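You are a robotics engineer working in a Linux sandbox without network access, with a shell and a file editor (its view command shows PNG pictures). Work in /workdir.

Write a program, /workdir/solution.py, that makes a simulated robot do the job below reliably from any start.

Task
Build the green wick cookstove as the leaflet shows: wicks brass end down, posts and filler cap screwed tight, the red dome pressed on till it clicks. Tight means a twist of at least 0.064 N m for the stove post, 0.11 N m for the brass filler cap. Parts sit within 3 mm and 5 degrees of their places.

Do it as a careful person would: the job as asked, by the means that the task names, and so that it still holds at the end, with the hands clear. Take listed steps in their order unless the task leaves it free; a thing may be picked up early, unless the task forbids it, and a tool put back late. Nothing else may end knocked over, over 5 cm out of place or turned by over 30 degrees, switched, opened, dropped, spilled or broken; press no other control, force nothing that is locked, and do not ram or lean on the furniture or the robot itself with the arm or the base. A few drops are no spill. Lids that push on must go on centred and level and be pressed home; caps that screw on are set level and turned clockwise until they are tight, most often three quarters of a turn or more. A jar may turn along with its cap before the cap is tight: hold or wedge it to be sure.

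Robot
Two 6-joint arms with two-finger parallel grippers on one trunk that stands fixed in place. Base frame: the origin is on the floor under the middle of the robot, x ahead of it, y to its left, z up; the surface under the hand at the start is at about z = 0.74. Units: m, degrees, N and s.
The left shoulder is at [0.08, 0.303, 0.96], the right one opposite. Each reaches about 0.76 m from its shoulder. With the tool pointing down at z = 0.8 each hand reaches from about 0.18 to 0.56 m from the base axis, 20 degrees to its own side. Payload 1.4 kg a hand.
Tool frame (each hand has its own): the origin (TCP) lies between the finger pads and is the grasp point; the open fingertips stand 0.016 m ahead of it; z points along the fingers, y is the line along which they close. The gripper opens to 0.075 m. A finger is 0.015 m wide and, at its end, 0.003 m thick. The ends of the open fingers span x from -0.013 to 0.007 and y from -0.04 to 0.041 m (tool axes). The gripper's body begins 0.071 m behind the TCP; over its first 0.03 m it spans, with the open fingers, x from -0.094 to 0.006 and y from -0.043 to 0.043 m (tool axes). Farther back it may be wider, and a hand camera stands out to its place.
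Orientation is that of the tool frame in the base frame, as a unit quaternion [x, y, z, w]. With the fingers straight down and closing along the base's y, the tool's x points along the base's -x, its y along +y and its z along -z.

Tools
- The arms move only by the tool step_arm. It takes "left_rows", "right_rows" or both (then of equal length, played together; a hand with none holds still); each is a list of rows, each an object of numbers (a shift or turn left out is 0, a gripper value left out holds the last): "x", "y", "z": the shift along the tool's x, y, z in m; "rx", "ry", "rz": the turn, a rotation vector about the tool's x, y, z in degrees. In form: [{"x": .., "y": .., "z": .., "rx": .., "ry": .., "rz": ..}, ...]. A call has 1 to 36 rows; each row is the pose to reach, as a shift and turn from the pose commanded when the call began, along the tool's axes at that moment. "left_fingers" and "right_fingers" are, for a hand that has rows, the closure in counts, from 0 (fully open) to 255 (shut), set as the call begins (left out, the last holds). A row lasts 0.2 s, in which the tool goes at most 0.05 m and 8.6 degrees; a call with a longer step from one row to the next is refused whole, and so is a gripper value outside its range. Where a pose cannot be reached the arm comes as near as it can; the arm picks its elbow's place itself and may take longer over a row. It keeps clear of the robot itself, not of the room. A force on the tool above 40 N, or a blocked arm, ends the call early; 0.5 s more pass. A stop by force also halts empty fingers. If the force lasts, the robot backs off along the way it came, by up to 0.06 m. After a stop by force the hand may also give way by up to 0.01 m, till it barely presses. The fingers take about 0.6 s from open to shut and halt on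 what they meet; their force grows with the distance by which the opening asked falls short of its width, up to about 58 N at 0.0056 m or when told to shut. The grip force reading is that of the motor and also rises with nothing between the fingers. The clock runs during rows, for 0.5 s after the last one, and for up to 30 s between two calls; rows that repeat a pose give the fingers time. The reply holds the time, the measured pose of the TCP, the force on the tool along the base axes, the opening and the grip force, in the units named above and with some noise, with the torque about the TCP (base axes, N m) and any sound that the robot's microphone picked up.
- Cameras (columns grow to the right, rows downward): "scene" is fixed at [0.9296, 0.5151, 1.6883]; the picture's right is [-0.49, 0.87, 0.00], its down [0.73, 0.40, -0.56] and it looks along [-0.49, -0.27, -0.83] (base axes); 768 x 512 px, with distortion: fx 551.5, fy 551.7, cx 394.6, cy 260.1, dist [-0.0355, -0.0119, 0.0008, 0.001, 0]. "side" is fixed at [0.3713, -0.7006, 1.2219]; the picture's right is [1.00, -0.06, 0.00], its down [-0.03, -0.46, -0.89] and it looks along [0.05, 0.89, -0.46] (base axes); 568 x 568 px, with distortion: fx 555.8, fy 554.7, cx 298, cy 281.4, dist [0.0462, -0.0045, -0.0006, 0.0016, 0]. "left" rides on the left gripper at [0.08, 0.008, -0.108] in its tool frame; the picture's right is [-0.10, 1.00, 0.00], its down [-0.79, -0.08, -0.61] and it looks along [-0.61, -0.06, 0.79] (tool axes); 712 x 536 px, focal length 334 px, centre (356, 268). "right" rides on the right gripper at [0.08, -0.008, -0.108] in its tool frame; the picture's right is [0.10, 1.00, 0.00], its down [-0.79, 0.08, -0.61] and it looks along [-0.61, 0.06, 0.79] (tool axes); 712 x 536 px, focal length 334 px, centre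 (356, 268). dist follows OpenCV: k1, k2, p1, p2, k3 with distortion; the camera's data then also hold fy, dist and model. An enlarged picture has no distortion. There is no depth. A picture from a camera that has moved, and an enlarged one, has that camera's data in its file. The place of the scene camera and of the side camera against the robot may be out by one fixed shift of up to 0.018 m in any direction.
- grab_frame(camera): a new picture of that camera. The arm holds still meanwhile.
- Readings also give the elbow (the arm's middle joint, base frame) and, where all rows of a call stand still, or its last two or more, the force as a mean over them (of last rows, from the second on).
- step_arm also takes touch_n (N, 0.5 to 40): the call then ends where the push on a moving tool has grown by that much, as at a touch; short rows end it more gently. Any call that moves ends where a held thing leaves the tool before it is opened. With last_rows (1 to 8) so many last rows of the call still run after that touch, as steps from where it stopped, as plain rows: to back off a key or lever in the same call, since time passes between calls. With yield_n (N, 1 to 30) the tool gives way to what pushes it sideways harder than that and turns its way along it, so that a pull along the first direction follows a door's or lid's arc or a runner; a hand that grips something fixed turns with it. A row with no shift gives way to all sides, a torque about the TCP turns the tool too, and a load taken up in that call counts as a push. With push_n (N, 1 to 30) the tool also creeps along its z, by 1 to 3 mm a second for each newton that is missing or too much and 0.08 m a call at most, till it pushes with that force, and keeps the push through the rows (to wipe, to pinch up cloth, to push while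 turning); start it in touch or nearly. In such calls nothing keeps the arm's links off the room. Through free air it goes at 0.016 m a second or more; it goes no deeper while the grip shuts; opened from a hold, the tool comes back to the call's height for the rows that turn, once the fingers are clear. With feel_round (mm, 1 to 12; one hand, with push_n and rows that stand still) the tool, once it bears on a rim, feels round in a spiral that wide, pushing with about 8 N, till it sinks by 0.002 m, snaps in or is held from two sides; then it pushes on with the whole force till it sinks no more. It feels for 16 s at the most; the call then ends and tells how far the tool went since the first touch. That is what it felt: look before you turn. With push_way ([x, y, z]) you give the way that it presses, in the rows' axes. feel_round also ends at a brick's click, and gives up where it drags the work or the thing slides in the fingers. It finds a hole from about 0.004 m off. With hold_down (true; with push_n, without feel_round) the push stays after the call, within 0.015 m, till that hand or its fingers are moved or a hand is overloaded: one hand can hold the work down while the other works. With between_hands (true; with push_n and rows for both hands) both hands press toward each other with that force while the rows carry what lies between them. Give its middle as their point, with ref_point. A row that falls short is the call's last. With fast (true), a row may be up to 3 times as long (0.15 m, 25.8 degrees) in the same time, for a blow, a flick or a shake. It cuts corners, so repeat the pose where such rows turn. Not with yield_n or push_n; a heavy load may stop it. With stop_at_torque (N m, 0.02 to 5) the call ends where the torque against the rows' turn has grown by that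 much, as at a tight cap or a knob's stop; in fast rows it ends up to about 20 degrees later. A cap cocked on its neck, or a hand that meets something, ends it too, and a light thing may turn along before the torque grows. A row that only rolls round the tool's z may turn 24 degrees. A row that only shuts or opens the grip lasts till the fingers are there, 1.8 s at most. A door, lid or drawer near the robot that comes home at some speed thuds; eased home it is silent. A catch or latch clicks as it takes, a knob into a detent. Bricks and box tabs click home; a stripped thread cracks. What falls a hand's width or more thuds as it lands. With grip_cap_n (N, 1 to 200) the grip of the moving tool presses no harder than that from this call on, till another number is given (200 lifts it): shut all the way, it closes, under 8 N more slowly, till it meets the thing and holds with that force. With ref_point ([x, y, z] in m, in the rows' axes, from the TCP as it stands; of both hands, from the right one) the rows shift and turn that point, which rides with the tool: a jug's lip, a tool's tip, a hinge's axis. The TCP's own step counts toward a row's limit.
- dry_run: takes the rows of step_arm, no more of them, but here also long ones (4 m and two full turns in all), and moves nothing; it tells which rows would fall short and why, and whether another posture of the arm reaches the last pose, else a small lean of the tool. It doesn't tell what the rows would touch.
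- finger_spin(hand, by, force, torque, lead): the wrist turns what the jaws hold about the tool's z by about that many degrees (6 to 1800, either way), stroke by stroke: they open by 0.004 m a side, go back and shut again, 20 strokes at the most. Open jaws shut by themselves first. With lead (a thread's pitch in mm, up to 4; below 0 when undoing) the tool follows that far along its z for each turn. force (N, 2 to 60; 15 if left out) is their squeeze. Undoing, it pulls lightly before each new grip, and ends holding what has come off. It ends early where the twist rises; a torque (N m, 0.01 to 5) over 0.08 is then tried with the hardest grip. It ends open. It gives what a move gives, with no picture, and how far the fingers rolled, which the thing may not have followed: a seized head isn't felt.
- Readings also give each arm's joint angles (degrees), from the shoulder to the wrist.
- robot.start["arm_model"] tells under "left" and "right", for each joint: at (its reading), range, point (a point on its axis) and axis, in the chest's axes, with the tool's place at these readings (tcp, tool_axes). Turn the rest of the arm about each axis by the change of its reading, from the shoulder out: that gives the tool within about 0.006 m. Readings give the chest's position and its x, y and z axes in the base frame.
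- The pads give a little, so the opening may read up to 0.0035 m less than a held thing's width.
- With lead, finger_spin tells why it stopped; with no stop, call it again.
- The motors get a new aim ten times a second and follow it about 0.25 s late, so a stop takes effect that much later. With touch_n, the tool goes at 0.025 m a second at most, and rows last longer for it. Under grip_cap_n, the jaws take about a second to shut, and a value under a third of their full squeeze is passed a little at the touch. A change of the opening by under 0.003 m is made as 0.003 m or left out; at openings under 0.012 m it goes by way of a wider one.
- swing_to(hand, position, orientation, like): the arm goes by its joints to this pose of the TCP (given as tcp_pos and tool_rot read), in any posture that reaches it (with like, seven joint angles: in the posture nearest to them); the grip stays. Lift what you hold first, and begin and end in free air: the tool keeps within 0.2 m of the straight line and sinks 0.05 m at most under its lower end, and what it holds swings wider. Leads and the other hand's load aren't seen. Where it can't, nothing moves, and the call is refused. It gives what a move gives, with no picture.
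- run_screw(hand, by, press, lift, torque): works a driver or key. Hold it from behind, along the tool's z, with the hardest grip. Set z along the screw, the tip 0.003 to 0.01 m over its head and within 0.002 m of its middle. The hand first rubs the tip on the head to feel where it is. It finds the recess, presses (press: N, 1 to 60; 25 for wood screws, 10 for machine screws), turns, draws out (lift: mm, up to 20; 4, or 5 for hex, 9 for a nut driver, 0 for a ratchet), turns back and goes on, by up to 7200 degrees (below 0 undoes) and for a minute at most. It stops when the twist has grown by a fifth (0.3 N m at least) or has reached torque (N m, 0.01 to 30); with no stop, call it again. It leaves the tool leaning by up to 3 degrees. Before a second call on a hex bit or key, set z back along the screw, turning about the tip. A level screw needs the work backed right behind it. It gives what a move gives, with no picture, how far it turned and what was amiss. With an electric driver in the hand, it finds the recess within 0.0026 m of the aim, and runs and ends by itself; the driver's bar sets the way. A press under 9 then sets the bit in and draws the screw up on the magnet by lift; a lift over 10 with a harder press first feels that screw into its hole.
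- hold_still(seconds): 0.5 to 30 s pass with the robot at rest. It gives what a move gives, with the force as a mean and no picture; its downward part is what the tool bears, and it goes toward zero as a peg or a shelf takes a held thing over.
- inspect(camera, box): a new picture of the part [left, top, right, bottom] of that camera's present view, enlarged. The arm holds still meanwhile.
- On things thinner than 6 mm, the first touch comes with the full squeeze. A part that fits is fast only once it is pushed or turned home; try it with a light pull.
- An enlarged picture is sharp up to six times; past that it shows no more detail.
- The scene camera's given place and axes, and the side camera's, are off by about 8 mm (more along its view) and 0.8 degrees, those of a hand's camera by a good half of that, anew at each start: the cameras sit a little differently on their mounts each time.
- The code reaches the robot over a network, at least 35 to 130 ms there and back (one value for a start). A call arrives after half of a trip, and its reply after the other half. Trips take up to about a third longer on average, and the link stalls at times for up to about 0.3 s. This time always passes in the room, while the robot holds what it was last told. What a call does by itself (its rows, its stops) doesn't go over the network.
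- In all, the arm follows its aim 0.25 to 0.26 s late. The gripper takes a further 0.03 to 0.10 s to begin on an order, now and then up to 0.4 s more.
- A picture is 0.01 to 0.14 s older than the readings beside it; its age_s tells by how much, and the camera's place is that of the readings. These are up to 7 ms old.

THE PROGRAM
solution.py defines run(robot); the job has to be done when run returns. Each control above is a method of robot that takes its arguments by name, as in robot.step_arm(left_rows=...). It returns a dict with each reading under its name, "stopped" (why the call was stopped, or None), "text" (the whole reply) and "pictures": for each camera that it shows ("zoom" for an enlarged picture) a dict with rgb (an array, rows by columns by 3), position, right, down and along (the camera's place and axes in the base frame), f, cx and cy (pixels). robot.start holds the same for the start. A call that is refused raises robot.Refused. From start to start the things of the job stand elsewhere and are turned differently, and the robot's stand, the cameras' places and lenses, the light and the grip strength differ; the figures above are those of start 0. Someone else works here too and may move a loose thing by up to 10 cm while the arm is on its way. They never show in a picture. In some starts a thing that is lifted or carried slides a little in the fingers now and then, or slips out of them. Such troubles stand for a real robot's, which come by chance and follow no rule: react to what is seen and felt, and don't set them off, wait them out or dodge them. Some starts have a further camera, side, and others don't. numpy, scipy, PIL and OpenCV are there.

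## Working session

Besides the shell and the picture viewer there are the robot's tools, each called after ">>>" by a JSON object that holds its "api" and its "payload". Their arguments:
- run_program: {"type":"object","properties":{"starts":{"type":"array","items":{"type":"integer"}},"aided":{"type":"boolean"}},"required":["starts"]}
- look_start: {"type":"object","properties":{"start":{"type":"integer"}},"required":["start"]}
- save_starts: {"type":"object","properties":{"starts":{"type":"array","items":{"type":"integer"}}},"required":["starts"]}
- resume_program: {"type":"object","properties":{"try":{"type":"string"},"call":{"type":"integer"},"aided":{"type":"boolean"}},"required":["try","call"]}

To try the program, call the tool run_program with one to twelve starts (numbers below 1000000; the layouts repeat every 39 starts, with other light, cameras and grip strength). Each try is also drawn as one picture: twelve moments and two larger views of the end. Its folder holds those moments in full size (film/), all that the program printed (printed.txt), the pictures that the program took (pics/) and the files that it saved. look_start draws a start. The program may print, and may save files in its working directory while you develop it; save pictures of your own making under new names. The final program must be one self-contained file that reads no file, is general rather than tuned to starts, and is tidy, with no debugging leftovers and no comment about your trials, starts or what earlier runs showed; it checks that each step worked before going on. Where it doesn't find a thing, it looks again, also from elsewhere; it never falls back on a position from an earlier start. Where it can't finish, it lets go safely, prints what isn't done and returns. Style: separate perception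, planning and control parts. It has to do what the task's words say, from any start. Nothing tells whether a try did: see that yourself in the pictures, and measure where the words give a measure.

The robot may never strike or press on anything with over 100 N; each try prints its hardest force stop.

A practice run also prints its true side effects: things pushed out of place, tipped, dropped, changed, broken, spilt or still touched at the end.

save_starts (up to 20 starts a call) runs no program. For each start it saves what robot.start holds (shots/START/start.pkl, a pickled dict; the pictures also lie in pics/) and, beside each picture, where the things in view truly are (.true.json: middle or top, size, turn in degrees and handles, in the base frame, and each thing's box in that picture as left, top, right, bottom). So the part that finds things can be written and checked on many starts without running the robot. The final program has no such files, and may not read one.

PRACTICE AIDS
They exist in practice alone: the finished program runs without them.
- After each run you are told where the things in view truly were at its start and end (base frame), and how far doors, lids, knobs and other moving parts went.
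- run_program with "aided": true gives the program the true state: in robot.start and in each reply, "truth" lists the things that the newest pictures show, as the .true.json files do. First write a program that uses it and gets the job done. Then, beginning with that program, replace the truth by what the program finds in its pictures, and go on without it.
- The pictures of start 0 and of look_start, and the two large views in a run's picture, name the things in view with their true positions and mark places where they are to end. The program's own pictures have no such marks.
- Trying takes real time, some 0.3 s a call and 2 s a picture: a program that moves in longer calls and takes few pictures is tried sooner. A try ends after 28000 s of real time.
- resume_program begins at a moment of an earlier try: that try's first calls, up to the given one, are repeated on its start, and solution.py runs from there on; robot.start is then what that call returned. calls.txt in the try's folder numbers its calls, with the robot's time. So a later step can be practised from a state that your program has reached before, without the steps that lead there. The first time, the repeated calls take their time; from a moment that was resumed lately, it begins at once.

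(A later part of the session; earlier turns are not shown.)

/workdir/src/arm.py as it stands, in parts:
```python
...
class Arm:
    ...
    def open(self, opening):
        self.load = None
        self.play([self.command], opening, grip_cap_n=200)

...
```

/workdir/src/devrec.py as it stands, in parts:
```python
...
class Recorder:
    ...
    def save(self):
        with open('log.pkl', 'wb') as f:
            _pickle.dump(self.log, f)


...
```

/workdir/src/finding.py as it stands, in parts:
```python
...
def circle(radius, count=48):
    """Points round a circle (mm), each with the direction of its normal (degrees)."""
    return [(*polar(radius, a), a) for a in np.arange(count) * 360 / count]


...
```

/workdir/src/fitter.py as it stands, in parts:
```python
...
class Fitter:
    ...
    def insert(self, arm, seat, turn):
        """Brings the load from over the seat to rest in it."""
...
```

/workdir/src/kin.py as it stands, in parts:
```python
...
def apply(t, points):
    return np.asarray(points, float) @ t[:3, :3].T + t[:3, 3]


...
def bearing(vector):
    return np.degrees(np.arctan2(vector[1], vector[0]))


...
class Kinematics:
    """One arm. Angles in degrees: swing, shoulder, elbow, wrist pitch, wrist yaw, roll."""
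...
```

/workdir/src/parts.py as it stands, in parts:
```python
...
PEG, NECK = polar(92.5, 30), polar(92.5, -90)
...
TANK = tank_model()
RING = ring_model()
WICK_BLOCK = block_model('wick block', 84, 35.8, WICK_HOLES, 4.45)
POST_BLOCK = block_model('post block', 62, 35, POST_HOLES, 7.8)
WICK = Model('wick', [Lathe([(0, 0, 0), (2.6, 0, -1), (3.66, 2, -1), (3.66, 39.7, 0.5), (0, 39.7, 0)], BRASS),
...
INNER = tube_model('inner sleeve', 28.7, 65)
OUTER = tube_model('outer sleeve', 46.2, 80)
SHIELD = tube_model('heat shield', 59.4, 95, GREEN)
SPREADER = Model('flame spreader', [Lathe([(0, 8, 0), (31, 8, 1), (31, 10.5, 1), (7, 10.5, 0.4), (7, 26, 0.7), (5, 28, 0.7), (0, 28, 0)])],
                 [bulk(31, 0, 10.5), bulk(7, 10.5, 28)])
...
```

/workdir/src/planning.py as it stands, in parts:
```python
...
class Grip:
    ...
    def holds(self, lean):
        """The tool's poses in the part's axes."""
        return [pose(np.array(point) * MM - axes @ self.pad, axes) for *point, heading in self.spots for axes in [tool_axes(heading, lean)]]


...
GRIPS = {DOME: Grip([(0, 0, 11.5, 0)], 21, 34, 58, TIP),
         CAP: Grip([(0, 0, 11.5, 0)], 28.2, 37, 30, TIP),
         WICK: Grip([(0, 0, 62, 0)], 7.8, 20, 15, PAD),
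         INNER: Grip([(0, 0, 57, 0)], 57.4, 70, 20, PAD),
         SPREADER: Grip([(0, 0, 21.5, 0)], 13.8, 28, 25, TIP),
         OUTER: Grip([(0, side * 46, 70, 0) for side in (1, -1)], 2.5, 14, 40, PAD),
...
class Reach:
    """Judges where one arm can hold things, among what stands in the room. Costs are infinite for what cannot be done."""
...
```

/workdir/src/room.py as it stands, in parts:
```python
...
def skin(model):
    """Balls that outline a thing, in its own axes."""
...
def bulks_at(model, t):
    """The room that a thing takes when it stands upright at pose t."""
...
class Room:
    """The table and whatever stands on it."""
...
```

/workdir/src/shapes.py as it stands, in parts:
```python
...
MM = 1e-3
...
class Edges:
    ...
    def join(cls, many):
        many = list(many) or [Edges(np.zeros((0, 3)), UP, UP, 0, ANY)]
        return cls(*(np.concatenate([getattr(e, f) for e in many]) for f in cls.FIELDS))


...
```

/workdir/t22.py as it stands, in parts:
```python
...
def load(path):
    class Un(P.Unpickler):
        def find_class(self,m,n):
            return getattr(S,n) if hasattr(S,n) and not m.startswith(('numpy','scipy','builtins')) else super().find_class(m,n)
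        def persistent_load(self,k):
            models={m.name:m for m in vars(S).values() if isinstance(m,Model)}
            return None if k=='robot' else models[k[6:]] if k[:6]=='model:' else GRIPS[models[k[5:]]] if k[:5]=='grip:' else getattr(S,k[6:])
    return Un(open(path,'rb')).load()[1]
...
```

```bash
cd /workdir && cat src/fitter.py src/devrec.py src/exp0.py src/exp17.py build.py
```

```text
from work import *


class Unseen(Trouble):
    """A thing does not show where it should be."""

    def __init__(self, thing):
        super().__init__(f'the {thing.model.name} is not where it should be')
        self.thing = thing


class Fitter:
    """Picks parts up, brings them to their seats and fastens them."""
    TRIES = 6

    def __init__(self, cell):
        self.cell, self.eyes, self.belief = cell, cell.eyes, cell.belief

    def holder(self, part):
        return next((arm for arm in self.cell.arms if arm.load is part), None)

    def choose(self, part, seat):
        """The arm and the hold that serve best from where the part stands to the seat."""
        stations = [(part.pose, part.seat.rise if part.seat else 0.03), (seat.pose, seat.rise)]
        (cost, poses), arm = min(((self.cell.reach(arm, [part]).carry(GRIPS[part.model], stations), arm) for arm in self.cell.arms),
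                                 key=lambda option: option[0][0])
        if cost == np.inf:
            raise Trouble(f'no arm can take the {part.model.name} to its place')
        debug('PLAN', part.model.name, arm.side, round(cost, 2), [(round(np.degrees(np.arccos(-t[2, 2]))), round(bearing(t[:3, 1]) - 90)) for t in poses])
        return arm, inv(part.pose) @ poses[0]

    def close_in(self, arm, part, hold):
        """Brings the open fingers round the part, which is measured on the way."""
        opening, above = GRIPS[part.model].opening, part.model.height - hold[2, 3] + 0.019
        base, expected = part.parent or part, part.pose
        things = [part] if base is part else [base, part]
        hover = lambda height: arm.mover().column(part.pose @ hold, (part.pose @ hold)[2, 3] + height)
        self.cell.travel(arm, hover(above + 0.035), max(opening, 0.05))
        self.belief.loosen(base, leeway(base))
        fits = self.eyes.look([arm], things, widely=[base])
        if not fits[base].good and (fits[base].count > 40 or not fits[part].good):
            raise Unseen(base)
        if np.linalg.norm((part.pose - expected)[:3, 3]) > 0.015:
            raise Trouble(f'the {part.model.name} has moved')
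        aim = hover(above)
        arm.creep(arm.pose, aim, 0.012, opening=opening, rest=1)
        if not self.eyes.look([arm], [part])[part].good:
            raise Unseen(base if fits[part].good else part)
        target = part.pose @ hold
        for goal in (hover(above - 0.003), blend(hover(above), target, 0.5), target):
            arm.creep(aim, goal, 0.008)
            aim = goal
            if arm.pose[2, 3] > goal[2, 3] + 0.006:
                raise Trouble(f'the fingers do not get round the {part.model.name}')
        arm.settle(target, within=0.8 * MM, tries=4)
        debug('arm', 'at grip', arm, target)

    def pick(self, part, seat):
        """Takes the part out of where it stands, in a way that suits the seat. Returns the arm."""
        arm, hold = self.choose(part, seat)
        self.close_in(arm, part, hold)
        arm.shut(GRIPS[part.model].force)
        debug('arm', 'gripped', arm, part.pose @ hold)
        if not arm.holds(part):
            raise Trouble(f'the fingers missed the {part.model.name}')
        self.belief.attach(part, arm.tool)
        arm.load = part
        arm.lift(part.seat.rise if part.seat else 0.03, 0.008)
        self.belief.loosen(part, leeway(part))
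        self.eyes.look([arm], [part], widely=[part])
        debug('held', offset(inv(hold), part.local) * U)
        return arm

    def over(self, arm, seat, turn, height):
        """The tool's pose that has its load that high over the seat."""
        return raised(turned(seat.pose, turn) @ inv(arm.load.local), height)

    def sight(self, arm, part, seat, near):
        """Measures the part, what its seat is on and the parts next to it. Returns those that were seen."""
        mouth = apply(seat.pose, seat.depth * UP)
        beside = {SPREADER: INNER, RING: POST}.get(part.model)
        base = [] if seat.parent is None else [seat.parent]
        things = base + [part] + [o for o in self.cell.things(beside) if o.parent is seat.parent]
        points = np.concatenate([outline(part), cube(mouth, 0.04)] + [outline(o) for o in base if not near])
        fits = self.eyes.look(self.cell.onlookers(arm, mouth + 0.02 * UP), things, points, [part] + base)
        return [thing for thing in things if fits[thing].good]

    def line_up(self, arm, seat):
        """Brings the load high over the seat. Returns its turn against the seat."""
        part, expected = arm.load, seat.pose
        cost, t = self.cell.reach(arm, [part]).at(seat.pose, inv(part.local), GRIPS[part.model], seat.rise)
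        if cost == np.inf:
            raise Trouble(f'the {part.model.name} cannot be put down as it is held')
        turn = seat.turn(t @ part.local)
        self.cell.travel(arm, arm.mover().column(raised(t, seat.rise), t[2, 3] + max(seat.rise, 0.06)))
        for thing in filter(None, (part, seat.parent)):
            self.belief.loosen(thing, leeway(thing))
        seen = self.sight(arm, part, seat, near=False)
        for thing in filter(None, (seat.parent, part)):
            if thing not in seen:
                raise Unseen(thing)
        if np.linalg.norm((seat.pose - expected)[:3, 3]) > 0.015:
            raise Trouble(f'the {seat.parent.model.name} has moved')
        return turn

    def lower(self, arm, seat, turn, drop, wiggle=0.0):
        """Lowers the load by drop and steers it toward the seat's axis, twisting it to and fro by wiggle."""
        height = seat.miss(arm.load.pose)[1]
        turns = [turn + wiggle, turn - wiggle, turn] if wiggle else [turn]
        arm.descend(drop, *(self.over(arm, seat, t, height) for t in turns), pace=0.004 if height < seat.depth + 0.008 else 0.012)
        debug('rel', 'drop %.1f' % (drop * 1e3), arm, seat)

    def sink(self, arm, seat, turn):
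        """Feels the load into the seat, in small steps at its mouth. Tells whether it came to rest there."""
        part, free, stalls, waits = arm.load, arm.force[2], 0, 0
        for _ in range(30):
            aside, height, _ = seat.miss(part.pose)
            push = arm.force[2] - free
            if height < seat.rest + (2.2 if push > 2.5 else -0.8) * MM:
                return True
            if push > 2.5:
                stalls += 1
                if stalls > 5:
                    break
                if stalls % 3 == 1:
                    self.belief.loosen(part, leeway(part) / 9)
                    self.sight(arm, part, seat, near=True)
                self.lower(arm, seat, turn, min(0.3, 4 - push) * MM, min(12.0, np.degrees(2 * MM / part.model.radius)))
            elif height < seat.depth - 2.5 * MM:
                self.lower(arm, seat, turn, np.clip(height - seat.rest + MM, 1.5 * MM, 0.016))
            else:
                astray = aside > seat.play + 0.6 * MM and 0 < height - seat.depth < 3 * MM and waits < 2
                waits += astray
                self.lower(arm, seat, turn, (0.5 if astray else 2.4) * MM)
        return False

    def insert(self, arm, seat, turn):
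        """Brings the load from over the seat to rest in it."""
        part, near = arm.load, seat.depth + 0.007
        for _ in range(3):
            for height in np.r_[np.arange(near + 0.005, seat.miss(part.pose)[1] - 0.004, 0.03)[::-1], near]:
                self.lower(arm, seat, turn, max(MM, seat.miss(part.pose)[1] - height))
            self.belief.loosen(part, leeway(part) / 9)
            if part not in self.sight(arm, part, seat, near=True):
                raise Unseen(part)
            if self.sink(arm, seat, turn):
                return
            arm.lift(near + 0.012 - seat.miss(part.pose)[1], 0.005)
            for thing in filter(None, (part, seat.parent)):
                self.belief.loosen(thing, leeway(thing))
            self.sight(arm, part, seat, near=False)
        raise Trouble(f'the {part.model.name} does not go into its place')

    def press(self, arm, seat, turn):
        """Pushes the load straight down, ever harder, till it clicks."""
        t, foot, clicked = self.over(arm, seat, turn, 0), seat.pose[:3, 3], False
        for force in (9, 15, 21, 27, 33):
            if not clicked:
                arm.follow([arm.loaded(t, foot, -force * UP)], pace=0.004, rest=2)
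                debug('rel', 'f%d' % force, arm, seat)
                clicked = any(sound in arm.text for sound in ('snap', 'click'))
        arm.go(t, pace=0.006)
        if not clicked:
            raise Trouble(f'the {arm.load.model.name} does not click')

    def withdraw(self, arm, part):
        """Opens the fingers and lifts them off the part."""
        arm.open(GRIPS[part.model].opening)
        arm.lift(part.pose[2, 3] + part.model.height + 0.035 - arm.pose[2, 3], 0.012)

    def check(self, arm, part, seat, height):
        """Makes sure that the part, which the hand has left, stands in the seat at that height."""
        if seat.parent is not None:
            self.belief.loosen(seat.parent, leeway(seat.parent) / 4)
        seen = part in self.sight(arm, part, seat, near=True)
        if not seen and self.cell.face(arm, apply(part.pose, part.model.middle), 0.25, veer=30):
            seen = part in self.sight(arm, part, seat, near=False)
        aside, above, tilt = seat.miss(part.pose)
        debug('SEATED', part.model.name, seen, np.array([aside * 1e3, (above - height) * 1e3, tilt]))
        if not seen:
            raise Unseen(part)
        if seat.parent is not None and (aside > 2.7 * MM or abs(above - height) > 2.2 * MM or tilt > 4):
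            raise Trouble(f'the {part.model.name} does not sit right')

    def place(self, arm, seat):
        """Puts the load into the seat and lets go of it."""
        part = arm.load
        turn = self.line_up(arm, seat)
        self.insert(arm, seat, turn)
        snaps = part.model is DOME and seat.parent is self.cell.tank
        if snaps:
            self.press(arm, seat, turn)
        height, play = 0 if snaps else seat.rest, seat.play / MM
        self.belief.reset(part, raised(turned(seat.local, seat.turn(part.pose)), height), seat.parent, spread([play, play, 1], [1, 1, 1]))
        part.seat = seat if seat.parent else None
        self.withdraw(arm, part)
        self.check(arm, part, seat, height)

    def recover(self, part, trouble):
        """Brings the hands and the belief into a state from which the part can be tried again."""
        debug('TROUBLE', trouble)
        for arm in self.cell.arms:
            if arm.load is part and not arm.holds(part):
                arm.load, trouble = None, Unseen(part)
                self.belief.attach(part, None)
            if arm.load is None and arm.width < GRIPS[part.model].opening - 0.004:
                arm.open(GRIPS[part.model].opening)
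            if arm.watching is None:
                arm.lift(0.05)
        if isinstance(trouble, Unseen) and not self.holder(trouble.thing):
            self.cell.find_again(trouble.thing)

    def persist(self, part, action):
        """Does something with the part, and tries again after a trouble."""
        for left in reversed(range(self.TRIES)):
            try:
                return action()
            except Trouble as trouble:
                if not left:
                    raise
                self.recover(part, trouble)

    def move(self, part, seat):
        self.persist(part, lambda: self.place(self.holder(part) or self.pick(part, seat), seat))

    def stroke(self, arm, part, at, start, end, force):
        """Takes a new grip and turns the part clockwise. Returns the turn that it got to and the twist that it felt there."""
        arm.settle(at(start), within=MM, tries=2)
        arm.shut(force)
        if not arm.holds(part):
            raise Trouble(f'the fingers missed the {part.model.name}')
        arc = lambda a, b: [arm.loaded(at(turn), part.pose[:3, 3], -1.5 * UP) for turn in np.linspace(a, b, int(abs(a - b) / 10) + 2)]
        arm.follow(arc(start, end), stop_at_torque=THREADS[part.model][0] + 0.04)
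        now = start + np.degrees(rotvec(arm.pose[:3, :3] @ at(start)[:3, :3].T)[2])
        debug('arm', 'turned %.0f' % (start - now), arm, at(now))
        twists = [] if arm.stopped else [arm.torque[2]]
        while now > end + 4 and len(twists) < 3:
            arm.follow(arc(now, now - 6)[1:], swing=3.5)
            now, twists = now - 6, twists + [arm.torque[2]]
        debug('twists', np.array(twists))
        return now, np.mean(twists or 0)

    def tighten(self, part, seat):
        """Screws a part that rests on its thread down till it is home and two strokes running find it tight."""
        grip, (tight, usual) = GRIPS[part.model], THREADS[part.model]
        (_, hold, start, end), arm = min(((self.cell.reach(arm, [part]).twist(part.pose, grip), arm) for arm in self.cell.arms),
                                         key=lambda option: option[0][0])
        debug('TWIST', part.model.name, arm.side, round(np.degrees(np.arccos(-hold[2, 2]))), hold[2, 3], start - end)
        if start - end < 25:
            raise Trouble(f'no arm can turn the {part.model.name}')
        spin, now, total, running = seat.turn(part.pose), (start + end) / 2, 0, 0
        at = lambda turn: raised(turned(seat.pose, spin + turn), seat.rest / 2) @ hold
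        self.cell.park(self.cell.partner(arm))
        self.close_in(arm, part, inv(part.pose) @ at(now))
        while running < 2:
            if total > 2 * usual:
                raise Trouble(f'the {part.model.name} does not get tight')
            begin = min(start, now + 50) if running else start
            arm.go(*map(at, np.linspace(now, begin, 12)))
            now, twist = self.stroke(arm, part, at, begin, max(end, begin - 50) if running else end, grip.force * max(1, total / usual - 0.2))
            arm.open(grip.opening)
            self.belief.loosen(seat.parent, leeway(seat.parent) / 16)
            self.belief.loosen(part, spread([0, 0, 0.5], 0))
            self.eyes.look([arm], [seat.parent, part])
            total, running = total + max(begin - now, 30), running + 1 if twist > tight + 0.025 else 0
            debug('screwed', round(total), np.array(seat.miss(part.pose)) * [1e3, 1e3, 1])
        arm.go(*map(at, np.linspace(now, (start + end) / 2, 8)))
        self.withdraw(arm, part)
        self.check(arm, part, seat, 0)

    def fit(self, part, seat):
        """Puts the part in its seat for good."""
        self.move(part, seat)
        if part.model in THREADS:
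            self.persist(part, lambda: self.tighten(part, seat))
import pickle as _pickle, time as _time, traceback as _tb
np.set_printoptions(precision=2, suppress=True, linewidth=220)
U = np.r_[[1e3] * 3, [57.3] * 3]
REC = None
T0 = _time.time()
_DEV = open('dev.txt', 'w')


def dev(*a):
    print(*a, file=_DEV, flush=True)


class Recorder:
    """Development only: logs every call."""
    def __init__(self, robot):
        global REC
        REC = self
        self._r = robot
        self.start = robot.start
        self.Refused = robot.Refused
        self.log = []
        self.n = 0
        self.truth = robot.start.get('truth', [])

    def __getattr__(self, name):
        if name.startswith('_'): raise AttributeError(name)
        f = getattr(self._r, name)
        def call(**kw):
            r = f(**kw)
            self.n += 1
            self.truth = r.get('truth', self.truth)
            self.log.append((name, kw, {k: v for k, v in r.items() if k != 'pictures'},
                             {c: {k: v for k, v in p.items() if k != 'rgb'} for c, p in r.get('pictures', {}).items()}))
            return r
        return call

    def note(self, tag, data):
        self.log.append(('note', tag, data, None))

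    def save(self):
        with open('log.pkl', 'wb') as f:
            _pickle.dump(self.log, f)


def extra(A):
    return [l for l in A.text.split('\n') if not l.startswith(('left_', 'right_', 'chest', 'clock', 'left joints', 'right joints'))]


def debug(tag, *a):
    n = '[%d %.0f %.0f]' % (REC.n, _time.process_time(), _time.time() - T0) if REC else ''
    if tag == 'observe':
        thing, view, fit = a
        t = inv(view.camera) @ thing.pose
        dev(n, 'obs', thing.model.name, 'f%.0f' % view.picture.f, 'score %.2f n%d' % (fit.score, fit.count), offset(t, fit.pose) * U)
        if REC: REC.note('observe', dict(n=REC.n, name=thing.model.name, expect=t, fit=fit.pose, score=fit.score, camera=view.camera, screens=[s[1] for s in view.screens]))
    elif tag == 'fingers':
        dev(n, 'fingers %.2f' % a[2].score, a[2].pose[:3, 3] * 1e3)
    elif tag == 'search':
        dev(n, 'search', a[0].name, ' | '.join('%.2f %.2f (%.0f %.0f)' % (o[0], r[1], *r[2][:2, 3] * 1e3) for o, r in zip(a[1], a[2])))
    elif tag == 'travel':
        if a[2] is None:
            dev(n, 'NO ROUTE', a[0].side, a[0].pose[:3, 3], a[1][:3, 3])
            if REC: checkpoint('noroute', (a[3], a[0], a[1]), 'nr_')
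    elif tag == 'arm':
        A, t = a[1], a[2] if len(a) > 2 else None
        dev(n, a[0], 'w%.1f' % (A.width * 1e3), 'F', A.force, 'T', A.torque, '' if t is None else np.r_[A.pose[:3, 3] - t[:3, 3], rotvec(A.pose[:3, :3] @ t[:3, :3].T)] * U, A.stopped or '', extra(A) or '')
    elif tag == 'rel':
        A, seat = a[1], a[2]; p = A.load.pose
        dev(n, a[0], 'miss', np.r_[p[:3, 3] - seat.pose[:3, 3], p[:2, 2]] * U[:5], 'F', A.force, 'w%.1f' % (A.width * 1e3), (A.stopped or '')[:60], extra(A) or '')
    elif tag == 'checkpoint':
        if REC: checkpoint(a[0], a[1])
    elif tag == 'truth':
        if REC and REC.truth: dev(n, 'truth', [(t['name'], t['centre'], t['yaw'], t['tilt']) for t in REC.truth if 'tank' in t['name'] or a[0].split()[-1] in t['name'] and t['centre'][2] > 0.79 and a[0] != 'wick'])
    else:
        dev(n, tag, *a)


def checkpoint(name, state, stem='ck_'):
    """Development only: saves the program's state, to resume from this call."""
    class P(_pickle.Pickler):
        def persistent_id(self, o):
            if o is REC: return 'robot'
            if isinstance(o, Model): return 'model:' + o.name
            if isinstance(o, Grip): return 'grip:' + next(m.name for m, g in GRIPS.items() if g is o)
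            if isinstance(o, type) and globals().get(o.__name__) is o and o.__module__ == Cell.__module__: return 'class:' + o.__name__
    with open(stem + '%d.pkl' % REC.n, 'wb') as f: P(f).dump((REC.n, state))
    dev('CHECKPOINT', name, REC.n)


def restore(path):
    models = {m.name: m for m in globals().values() if isinstance(m, Model)}
    class Un(_pickle.Unpickler):
        def persistent_load(self, k):
            return REC if k == 'robot' else models[k[6:]] if k[:6] == 'model:' else GRIPS[models[k[5:]]] if k[:5] == 'grip:' else globals()[k[6:]]
    n, state = Un(open(path, 'rb')).load()
    if REC: REC.n = n
    return state
def run(robot):
    robot = Recorder(robot)
    try:
        test(robot)
    except Exception:
        _tb.print_exc(file=__import__('sys').stdout)
    finally:
        robot.save()


def test(robot):
    Job(robot).run()
def test(robot):
    job = Job(robot); cell = job.cell; F = job.fitter
    cell.survey()
    checkpoint('survey', job)
    for k in range(3):
        part, seat = job.next_pair(POST)
        if k == 0: F.fit(part, seat)
        else:
            F.move(part, seat)
        job.done.append(part)
        debug('truth', 'post')
        checkpoint('post', job)
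import sys,re,os
CORE=[n for n in 'head kin shapes parts vision belief finding room planning arm eyes work fitter job'.split() if os.path.exists(f'src/{n}.py')]
def build(extra=(),core=CORE):
    imports=[]; body=[]; head=''
    for n in list(core)+list(extra):
        s=open(f'src/{n}.py').read()
        if n=='head': head=s; continue
        keep=[]
        for l in s.split('\n'):
            if re.match(r'from \w+ import \*',l): continue
            if re.match(r'(import |from \S+ import )',l):
                if l not in imports: imports.append(l)
                continue
            keep.append(l)
        body.append('\n'.join(keep).strip('\n'))
    imports.sort(key=lambda l:(l.startswith('from'),l))
    return head+'\n'.join(imports)+'\n\n\n'+'\n\n\n'.join(body)+'\n'
if __name__=='__main__':
    open('solution.py','w').write(build(sys.argv[1:])); os.system('python -m py_compile solution.py && wc -l solution.py')
```

```bash
cd /workdir && cat t25.py t26.py t22.py lg.py show.py dv.py; ls runs
```

```text
from t15 import *
from room import *
P=pickle.load(open('v/props.pkl','rb')); L={}
for i in range(39):
    o=truth(i); l={m.name:o[k] for k,m in dict(tank=TANK,inner=INNER,outer=OUTER,shield=SHIELD,spreader=SPREADER,ring=RING,wicks=WICK_BLOCK).items() if k in o}
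    ps=o['posts']
    if ps:
        c=[(abs(np.linalg.norm((t-ps[0])[:2,3])-0)+0,t) for _,t in P[i]['postb']]
        d=ps[0][:3,0] if len(ps)<2 else unit(ps[1][:3,3]-ps[0][:3,3])
        mid=ps[1][:3,3] if len(ps)>1 else ps[0][:3,3]+0.046*ps[0][:3,0]
        if len(ps)==3: mid=np.mean([p[:3,3] for p in ps],0)
        l[POST_BLOCK.name]=pose(mid,ps[0][:3,:3])
    for k,m in (('dome',DOME),('cap',CAP)):
        room=Room(bulks_at(M,l[M.name]) for M in (TANK,INNER,OUTER,SHIELD,SPREADER,RING,WICK_BLOCK,POST_BLOCK) if M.name in l)
        c=[t for s,t in P[i][k] if s>0.2 and room.clearance(carry_balls(t,skin(m)),False)>0.01]
        if c: l[m.name]=c[0]
    L[i]=l
pickle.dump(L,open('v/layouts.pkl','wb'))
import parts
M={m.name:m for m in vars(parts).values() if isinstance(m,Model)}
def plot(l,tag,S=210):
    im=np.full((int(.75*S),int(1.35*S),3),255,np.uint8); px=lambda p:(int((.8-p[1])*S),int((.85-p[0])*S))
    for y in(.3,-.3):
        cv2.circle(im,px((.06,y)),int(.5*S),(220,220,220)); cv2.circle(im,px((.06,y)),int(.65*S),(255,220,220))
    for n,t in l.items():
        m=M[n]; col={'tank':(0,130,0),'red dome':(255,0,0),'filler cap':(200,150,0),'heat shield':(0,200,0)}.get(n,(0,0,0))
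        cv2.polylines(im,[cv2.convexHull(np.array([px(p) for p in apply(t,skin(m)[:,:3])]))],True,col)
        if m is TANK:
            for at,c in ((PEG,(255,0,0)),(NECK,(200,150,0))): cv2.circle(im,px(apply(t,np.r_[at,0]*MM)),2,c,-1)
    cv2.putText(im,tag,(3,12),0,.4,(0,0,255)); im[-1]=0; im[:,-1]=0
    return im
if __name__=='__main__':
    ims=[plot(L[i],str(i)) for i in range(39)]+[plot({},'')]
    Image.fromarray(np.vstack([np.hstack(ims[i:i+5]) for i in range(0,40,5)])).save('v/m.png')
from t22 import *
os.chdir('/workdir')
def walk(run):
    log=P.load(open(run+'/log.pkl','rb')); n=0; last={}
    for name,kw,r,p in log:
        if name=='note':
            if kw=='observe': yield 'obs',r
            continue
        n+=1
        if name=='step_arm': last=r; yield 'step',(n,kw,r)
        else:
            s=kw['camera']; d=list(p.values())[0]; K=Kinematics(s); u,_,v=np.linalg.svd(np.array([d['right'],d['down'],d['along']]).T)
            t=pose(d['position'],u@v)@inv(K.camera_mount())
            yield 'pic',(n,s,t,K,last,d)
if __name__=='__main__':
  for run in sys.argv[1:]:
    for k,x in walk(run):
        if k=='step': mv=x
        if k=='pic':
            n,s,t,K,last,d=x
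            q=K.from_readings(last[s+'_joint angles']); qi,sl=K.inverse(t)
            if n<75: print(n,s[0],'age',d['age_s'],'rows',len(mv[1].get(s+'_rows',[])),'q',qi.round(1),'slack %.0f'%(sl*1e3),'dq',(qi-q).round(2),'dp',((t[:3,3]-last[s+'_tcp_pos'])*1e3).round(1))
# per joint lag data
import sys,pickle,numpy as np,importlib.util,os
os.chdir('/tmp')
spec=importlib.util.spec_from_file_location('solution','/workdir/solution.py'); S=importlib.util.module_from_spec(spec); sys.modules['solution']=S; spec.loader.exec_module(S)
from solution import *
import pickle as P
def load(path):
    class Un(P.Unpickler):
        def find_class(self,m,n):
            return getattr(S,n) if hasattr(S,n) and not m.startswith(('numpy','scipy','builtins')) else super().find_class(m,n)
        def persistent_load(self,k):
            models={m.name:m for m in vars(S).values() if isinstance(m,Model)}
            return None if k=='robot' else models[k[6:]] if k[:6]=='model:' else GRIPS[models[k[5:]]] if k[:5]=='grip:' else getattr(S,k[6:])
    return Un(open(path,'rb')).load()[1]
if __name__=='__main__':
  D=[]
  for run,ck in (('015_start0','014_start0/ck_214'),('016_start0','015_start0/ck_297'),('017_start0','016_start0/ck_545'),('018_start0','017_start0/ck_579')):
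    F=load('/workdir/runs/'+ck+'.pkl'); A={a.side:a for a in F.cell.arms}
    cmd={s:a.command for s,a in A.items()}; q={s:a.tool.q for s,a in A.items()}
    log=P.load(open('/workdir/runs/'+run+'/log.pkl','rb'))
    for name,kw,r,p in log:
        if name!='step_arm': continue
        s='left' if 'left_rows' in kw else 'right'; K=A[s].kin
        cs=[nudge(cmd[s],np.r_[[w['x'],w['y'],w['z']],np.radians([w['rx'],w['ry'],w['rz']])]) for w in kw[s+'_rows']]
        read=pose(r[s+'_tcp_pos'],K.forward(K.from_readings(r[s+'_joint angles']))[:3,:3]); qa=K.inverse(read)[0]
        qc=[K.inverse(c)[0] for c in [cmd[s]]+cs]
        D.append(dict(run=run,side=s,q0=q[s],q1=qa,qc=np.array(qc),F=np.array(r[s+'_wrist_force']),T=np.array(r[s+'_ft_torque']),w=r[s+'_grip_width'],raw=K.from_readings(r[s+'_joint angles']),t=r['clock']))
        cmd[s]=cs[-1] if not r['stopped'] and 'out of reach' not in r['text'] else read; q[s]=qa
  P.dump(D,open('/workdir/v/lag.pkl','wb')); print(len(D))
  for d in D[-22:]:
    print(d['side'][0],len(d['qc'])-1,'dc',d['qc'][-1]-d['qc'][0],'dq',d['q1']-d['q0'],'lag',d['qc'][-1]-d['q1'])
import sys,pickle,numpy as np
np.set_printoptions(precision=3,suppress=True,linewidth=200)
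log=pickle.load(open(sys.argv[1]+'/log.pkl','rb')); a,b=(int(sys.argv[2]),int(sys.argv[3])) if len(sys.argv)>3 else (0,1e9)
n=0
for name,kw,r,p in log:
    if name=='note': continue
    n+=1
    if a<=n<=b:
        s='left' if 'left_rows' in kw or kw.get('hand')=='left' else 'right'
        if p: print(n,name,kw); continue
        print(n,name,s,len(kw.get(s+'_rows',[])),{k:v for k,v in kw.items() if 'rows' not in k},r['clock'],r[s+'_tcp_pos'],r[s+'_grip_width'],r[s+'_grasp_force'],r[s+'_wrist_force'],r[s+'_ft_torque'],r['stopped'] or '',[l for l in r['text'].split('\n') if not l.startswith(('left_','right_','chest','clock','left joints','right joints'))] or '')
# show.py RUN n1 n2 ... : draws the fits (magenta) of the pictures at these calls
from dv import *
from parts import *
import parts
M={m.name:m for m in vars(parts).values() if isinstance(m,Model)}
run=sys.argv[1]; O=observed(run); ims=[]
for n in sys.argv[2:]:
    L=[o for o in O if o['n']==int(n)]
    p=Picture(loadpic(L[0]['file']))
    ims.append(draw(p,[visible_edges(p,M[o['name']].solids,o['fit'],[(M[u['name']].solids,u['fit']) for u in L if u is not o],gap=5) for o in L],2 if len(sys.argv)==3 else 1))
    print(n,L[0]['file'],[(o['name'],round(o['score'],2)) for o in L])
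w=min(2,len(ims)); ims+=[0*ims[0]]*(-len(ims)%w)
Image.fromarray(np.vstack([np.hstack(ims[i:i+w]) for i in range(0,len(ims),w)])).save('v/m.png')
import sys; sys.path.insert(0,'/workdir/src')
import json,glob,pickle,cv2,numpy as np
from PIL import Image
from kin import *
np.set_printoptions(precision=4,suppress=True,linewidth=200)
def loadpic(f):
    d=json.load(open(f.replace('.png','.json'))); d['rgb']=np.array(Image.open(f).convert('RGB')); return d
def campose(d):
    A=np.array([d['right'],d['down'],d['along']]).T; u,_,v=np.linalg.svd(A); return pose(d['position'],u@v)
def proj(d,T,P):
    c=apply(inv(T),P); return c[...,:2]/c[...,2:]*d['f']+[d['cx'],d['cy']]
def holes(rgb):
    g=rgb.astype(np.float32); v=g.max(2)
    brass=((g[...,0]-g[...,2])>0.5*g[...,0])&(g[...,0]>70)
    n,lab,st,ce=cv2.connectedComponentsWithStats((v<50).astype(np.uint8))
    out=[]
    for i in range(1,n):
        if 15<st[i,4]<3000:
            m=(lab==i).astype(np.uint8); ring=cv2.dilate(m,np.ones((5,5)))>cv2.dilate(m,np.ones((3,3)))
            if brass[ring].mean()>0.4: out.append((*ce[i],st[i,4]))
    return np.array(out)
def views(run):
    """(tag, side, q, picture) of each full hand picture of a survey"""
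    log=pickle.load(open(run+'/log.pkl','rb')); out=[]
    files={}
    for f in glob.glob(run+'/pics/*.json'):
        d=json.load(open(f)); files[(tuple(d['position']),tuple(d['along']),d['f'],d['cx'],d['age_s'])]=f.replace('.json','.png')
    tag=None
    for name,kw,r,p in log:
        if name=='note':
            if kw=='view': tag=r
            continue
        if 'left_tcp_pos' in r: last=r
        for c,d in p.items():
            f=files.get((tuple(d['position']),tuple(d['along']),d['f'],d['cx'],d['age_s']))
            out.append(dict(tag=tag,cam=kw.get('camera'),kind=c,r=last,file=f,d=d))
    return out
from vision import *
def draw(pic,items,scale=1,rgb=None):
    im=cv2.resize(pic.rgb if rgb is None else rgb,None,fx=scale,fy=scale,interpolation=cv2.INTER_CUBIC)
    cols=[(255,0,255),(0,255,255),(255,255,0),(255,0,0)]
    for k,e in enumerate(items):
        for u in pic.pixels(e.point)*scale:
            im[min(int(u[1]),im.shape[0]-1),min(int(u[0]),im.shape[1]-1)]=cols[k%4]
            if scale>1: cv2.circle(im,(int(u[0]),int(u[1])),1,cols[k%4],-1)
    return im
from mont import mont
def observed(run,name=None):
    """observe notes of a run, each with its picture file"""
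    log=pickle.load(open(run+'/log.pkl','rb')); files={}; out=[]
    for f in glob.glob(run+'/pics/*.json'):
        d=json.load(open(f)); files[(tuple(d['position']),tuple(d['along']),d['f'],d['cx'],d['age_s'])]=f.replace('.json','.png')
    for n,k,r,p in log:
        if p:
            d=list(p.values())[0]; f=files.get((tuple(d['position']),tuple(d['along']),d['f'],d['cx'],d['age_s']))
        if n=='note' and k=='observe' and name in(None,r['name']): out.append(dict(r,file=f))
    return out
003_start18
004_start0
005_start0
006_start14
006_start20
007_start0
008_start0
008_start31
009_start0
010_start0
011_start0
012_start0
013_start0
014_start0
015_start0
016_start0
017_start0
018_start0
019_start0
020_start0
021_start0
022_start0
023_start0
024_start1
024_start30
024_start33
024_start36
```

```bash
cd /workdir && cat > t27.py <<'E'
import sys; sys.path.insert(0,'/workdir/src')
import pickle,cv2
from PIL import Image
from room import *
import parts
M={m.name:m for m in vars(parts).values() if isinstance(m,Model)}
def layouts(): return pickle.load(open('/workdir/v/layouts.pkl','rb'))
def plot(l,tag,S=260,path=()):
    im=np.full((int(.8*S),int(1.4*S),3),255,np.uint8); px=lambda p:(int((.85-p[1])*S),int((.9-p[0])*S))
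    for y in(.3,-.3):
        cv2.circle(im,px((.06,y)),int(.5*S),(220,220,220)); cv2.circle(im,px((.06,y)),int(.65*S),(255,220,220)); cv2.circle(im,px((.06,y)),4,(0,0,0))
    def one(m,t,col):
        cv2.polylines(im,[cv2.convexHull(np.array([px(p) for p in apply(t,skin(m)[:,:3])]))],True,col)
        if m is TANK:
            for at,c in ((PEG,(255,0,0)),(NECK,(200,150,0))): cv2.circle(im,px(apply(t,np.r_[at,0]*MM)),2,c,-1)
    for t in path: one(TANK,t,(150,150,255))
    for n,t in l.items():
        m=M[n]; one(m,t,{'tank':(0,130,0),'red dome':(255,0,0),'filler cap':(200,150,0),'heat shield':(0,200,0),'wick block':(160,80,0),'post block':(0,0,200)}.get(n,(0,0,0)))
    cv2.putText(im,tag,(3,12),0,.4,(0,0,255)); im[-1]=0; im[:,-1]=0
    return im
def sheet(ims,w=5,f='/workdir/v/m.png'):
    ims=ims+[0*ims[0]+255]*(-len(ims)%w)
    Image.fromarray(np.vstack([np.hstack(ims[i:i+w]) for i in range(0,len(ims),w)])).save(f)
if __name__=='__main__':
    L=layouts(); sheet([plot(L[i],str(i)) for i in range(39)])
E
python t27.py
```

```text
(no output)
```

View /workdir/v/m.png

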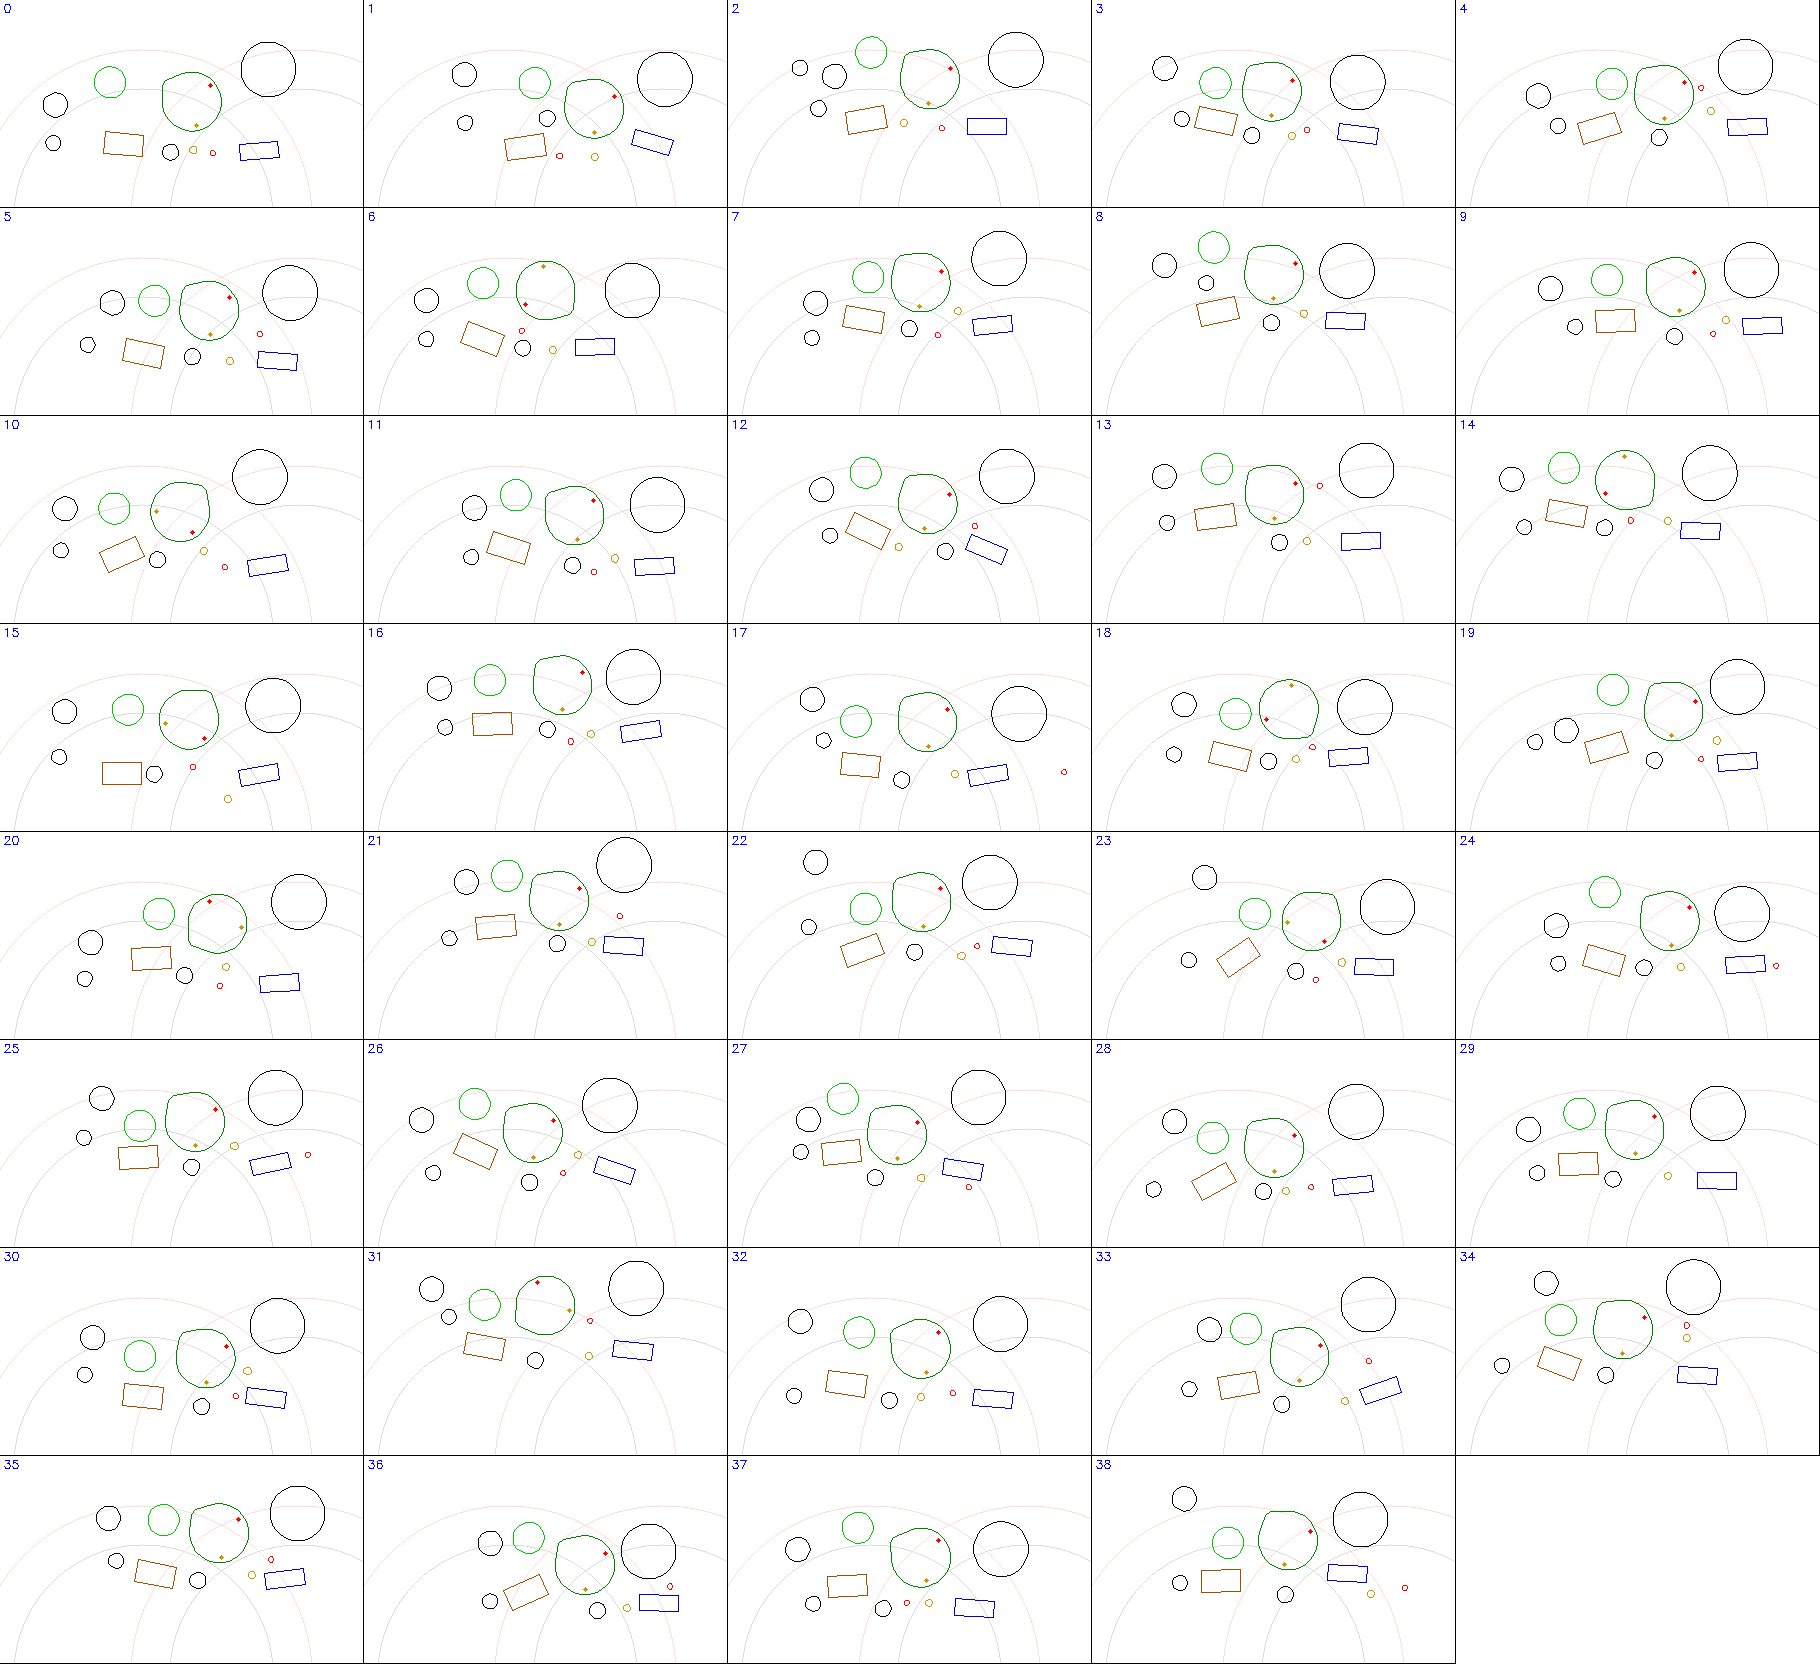

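```bash
cd /workdir && cat > t28.py <<'E'
from t27 import *
from planning import *
L=layouts()
for i in range(39):
    l=L[i]; row=[]
    for m in (OUTER,SHIELD,INNER,SPREADER,RING,WICK_BLOCK,POST_BLOCK):
        if m.name not in l: row.append('   --    '); continue
        t=l[m.name]; d=[np.hypot(t[0,3]-.06,t[1,3]-y) for y in(.3,-.3)]
        s='%3.0f'%(min(d)*1e3)
        if m in GRIPS:
            K=Kinematics('left' if d[0]<d[1] else 'right'); R=Reach(K,np.zeros(6),Room(bulks_at(M[n],p) for n,p in l.items() if n!=m.name))
            ok=[lean for lean in range(8,80,4) if any(R.at(t,h,GRIPS[m],0.03)[0]<np.inf for h in GRIPS[m].holds(lean))]
            s+=' %2d-%2d'%(ok[0],ok[-1]) if ok else ' XXXXX'
        row.append(s)
    t=l['tank']
    print('%2d'%i,' | '.join(row),'| tank %.0f %.0f yaw %.0f'%(t[0,3]*1e3,t[1,3]*1e3,bearing(t[:3,0])),' min x %.0f'%(1e3*min(apply(p,skin(M[n])[:,:3])[:,0].min() for n,p in l.items() if n not in('red dome','filler cap'))),flush=True)
E
python t28.py
```

```text
 0 551  8-68 | 538  8-76 | 451  8-64 | 277  8-52 | 585 12-52 | 295 | 302 | tank 509 112 yaw -79  min x 283
 1 576 20-68 | 531  8-76 | 400  8-64 | 415  8-52 | 535  8-52 | 283 | 295 | tank 482 -35 yaw -89  min x 281
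 2 565 16-68 | 638 36-76 | 640 40-64 | 468  8-52 | 612 24-52 | 379 | 386 | tank 595 74 yaw -92  min x 383
 3 637 36-68 | 525  8-76 | 434  8-64 | 325  8-52 | 538  8-52 | 382 | 350 | tank 547 158 yaw -91  min x 346
 4 525  8-68 | 519  8-76 | 389  8-64 | 387  8-52 | 584 12-52 | 347 | 353 | tank 535 50 yaw -90  min x 340
 5 489  8-68 | 485  8-76 | 379  8-64 | 329  8-52 | 514  8-52 | 281 | 265 | tank 505 45 yaw -88  min x 275
 6 574 20-68 | 557  8-76 | 456  8-64 | 307  8-52 | 535  8-52 | 349 | 402 | tank 583 152 yaw 95  min x 330
 7 519  8-68 | 573 16-76 | 409  8-64 | 403  8-52 | 654 XXXXX | 412 | 409 | tank 613 109 yaw -92  min x 371
 8 676 48-68 | 693 52-76 | 563 20-64 | 422  8-52 | 621 32-52 | 447 | 441 | tank 643 150 yaw -92  min x 427
 9 561  8-68 | 564  8-76 | 394  8-64 | 452  8-52 | 602 20-52 | 411 | 388 | tank 596 5 yaw -82  min x 375
10 569 16-68 | 496  8-76 | 452  8-64 | 292  8-52 | 623 24-52 | 316 | 291 | tank 531 157 yaw -180  min x 283
11 502  8-68 | 536  8-76 | 327  8-64 | 367  8-52 | 498  8-52 | 333 | 263 | tank 517 40 yaw -82  min x 286
12 587 24-68 | 622 32-76 | 412  8-64 | 429  8-52 | 613 24-52 | 398 | 362 | tank 561 82 yaw -97  min x 330
13 666 44-68 | 641 36-76 | 502  8-64 | 392  8-52 | 637 24-52 | 457 | 376 | tank 597 148 yaw -91  min x 382
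14 685 48-68 | 655 40-76 | 502  8-64 | 411  8-52 | 644 52-52 | 482 | 450 | tank 653 199 yaw 93  min x 424
15 585 24-68 | 514  8-76 | 460  8-64 | 266  8-52 | 535  8-52 | 278 | 302 | tank 532 123 yaw -170  min x 276
16 647 40-68 | 626 32-76 | 502  8-64 | 462  8-52 | 646 44-52 | 459 | 434 | tank 664 87 yaw -89  min x 445
17 595 28-68 | 469  8-76 | 432  8-64 | 268  8-52 | 495  8-52 | 299 | 299 | tank 522 83 yaw -87  min x 269
18 564 16-68 | 494  8-76 | 411  8-64 | 338  8-52 | 530  8-52 | 331 | 368 | tank 572 93 yaw 84  min x 332
19 448  8-68 | 589 24-76 | 457  8-64 | 381  8-52 | 602 16-52 | 366 | 317 | tank 563 14 yaw -95  min x 334
20 460  8-68 | 530  8-76 | 355  8-64 | 330  8-52 | 571 24-52 | 354 | 270 | tank 547 13 yaw -10  min x 284
21 667 44-68 | 672 44-76 | 484  8-64 | 453  8-52 | 728 XXXXX | 477 | 431 | tank 635 100 yaw -90  min x 427
22 753 XXXXX | 544  8-76 | 531 16-64 | 414  8-52 | 661 40-52 | 387 | 405 | tank 630 106 yaw -84  min x 380
23 674 48-68 | 532  8-76 | 390  8-64 | 384  8-52 | 551  8-52 | 357 | 327 | tank 556 6 yaw -178  min x 334
24 506  8-68 | 608 28-76 | 369  8-64 | 362  8-52 | 527  8-52 | 346 | 332 | tank 557 28 yaw -86  min x 345
25 635 36-68 | 510  8-76 | 517  8-64 | 398  8-52 | 625 28-52 | 389 | 379 | tank 585 100 yaw -90  min x 377
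26 625 32-68 | 607 28-76 | 434  8-64 | 305  8-52 | 622 32-52 | 428 | 385 | tank 542 201 yaw -88  min x 321
27 585 24-68 | 623 32-76 | 490  8-64 | 310  8-52 | 646 28-52 | 423 | 423 | tank 535 200 yaw -90  min x 339
28 575 20-68 | 472  8-76 | 410  8-64 | 279  8-52 | 580 12-52 | 308 | 315 | tank 485 150 yaw -90  min x 284
29 565 16-68 | 562  8-76 | 405  8-64 | 310  8-52 | 575 24-52 | 372 | 333 | tank 554 163 yaw -87  min x 327
30 531  8-68 | 423  8-76 | 418  8-64 | 322  8-52 | 547  8-52 | 269 | 293 | tank 475 59 yaw -89  min x 259
31 741 68-68 | 627 32-76 | 617 36-64 | 421  8-52 | 693 XXXXX | 469 | 461 | tank 679 152 yaw -11  min x 436
32 620 32-68 | 517  8-76 | 401  8-64 | 264  8-52 | 556  8-52 | 332 | 290 | tank 512 108 yaw -77  min x 282
33 534  8-68 | 531  8-76 | 345  8-64 | 299  8-52 | 628 24-52 | 313 | 294 | tank 481 52 yaw -91  min x 268
34 734 64-68 | 581 20-76 | 537 16-64 | 352  8-52 | 729 XXXXX | 426 | 414 | tank 587 207 yaw -91  min x 376
35 615 32-68 | 598 24-76 | 449  8-64 | 418  8-52 | 619 20-40 | 389 | 370 | tank 603 7 yaw -85  min x 386
36 508  8-68 | 532  8-76 | 288  8-64 | 351  8-52 | 476  8-52 | 323 | 274 | tank 480 0 yaw -90  min x 274
37 556  8-68 | 566  8-76 | 351  8-64 | 257  8-52 | 492  8-52 | 352 | 325 | tank 509 107 yaw -76  min x 278
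38 703 52-68 | 507  8-76 | 410  8-64 | 362  8-52 | 606 24-52 | 364 | 421 | tank 575 96 yaw -99  min x 335
```

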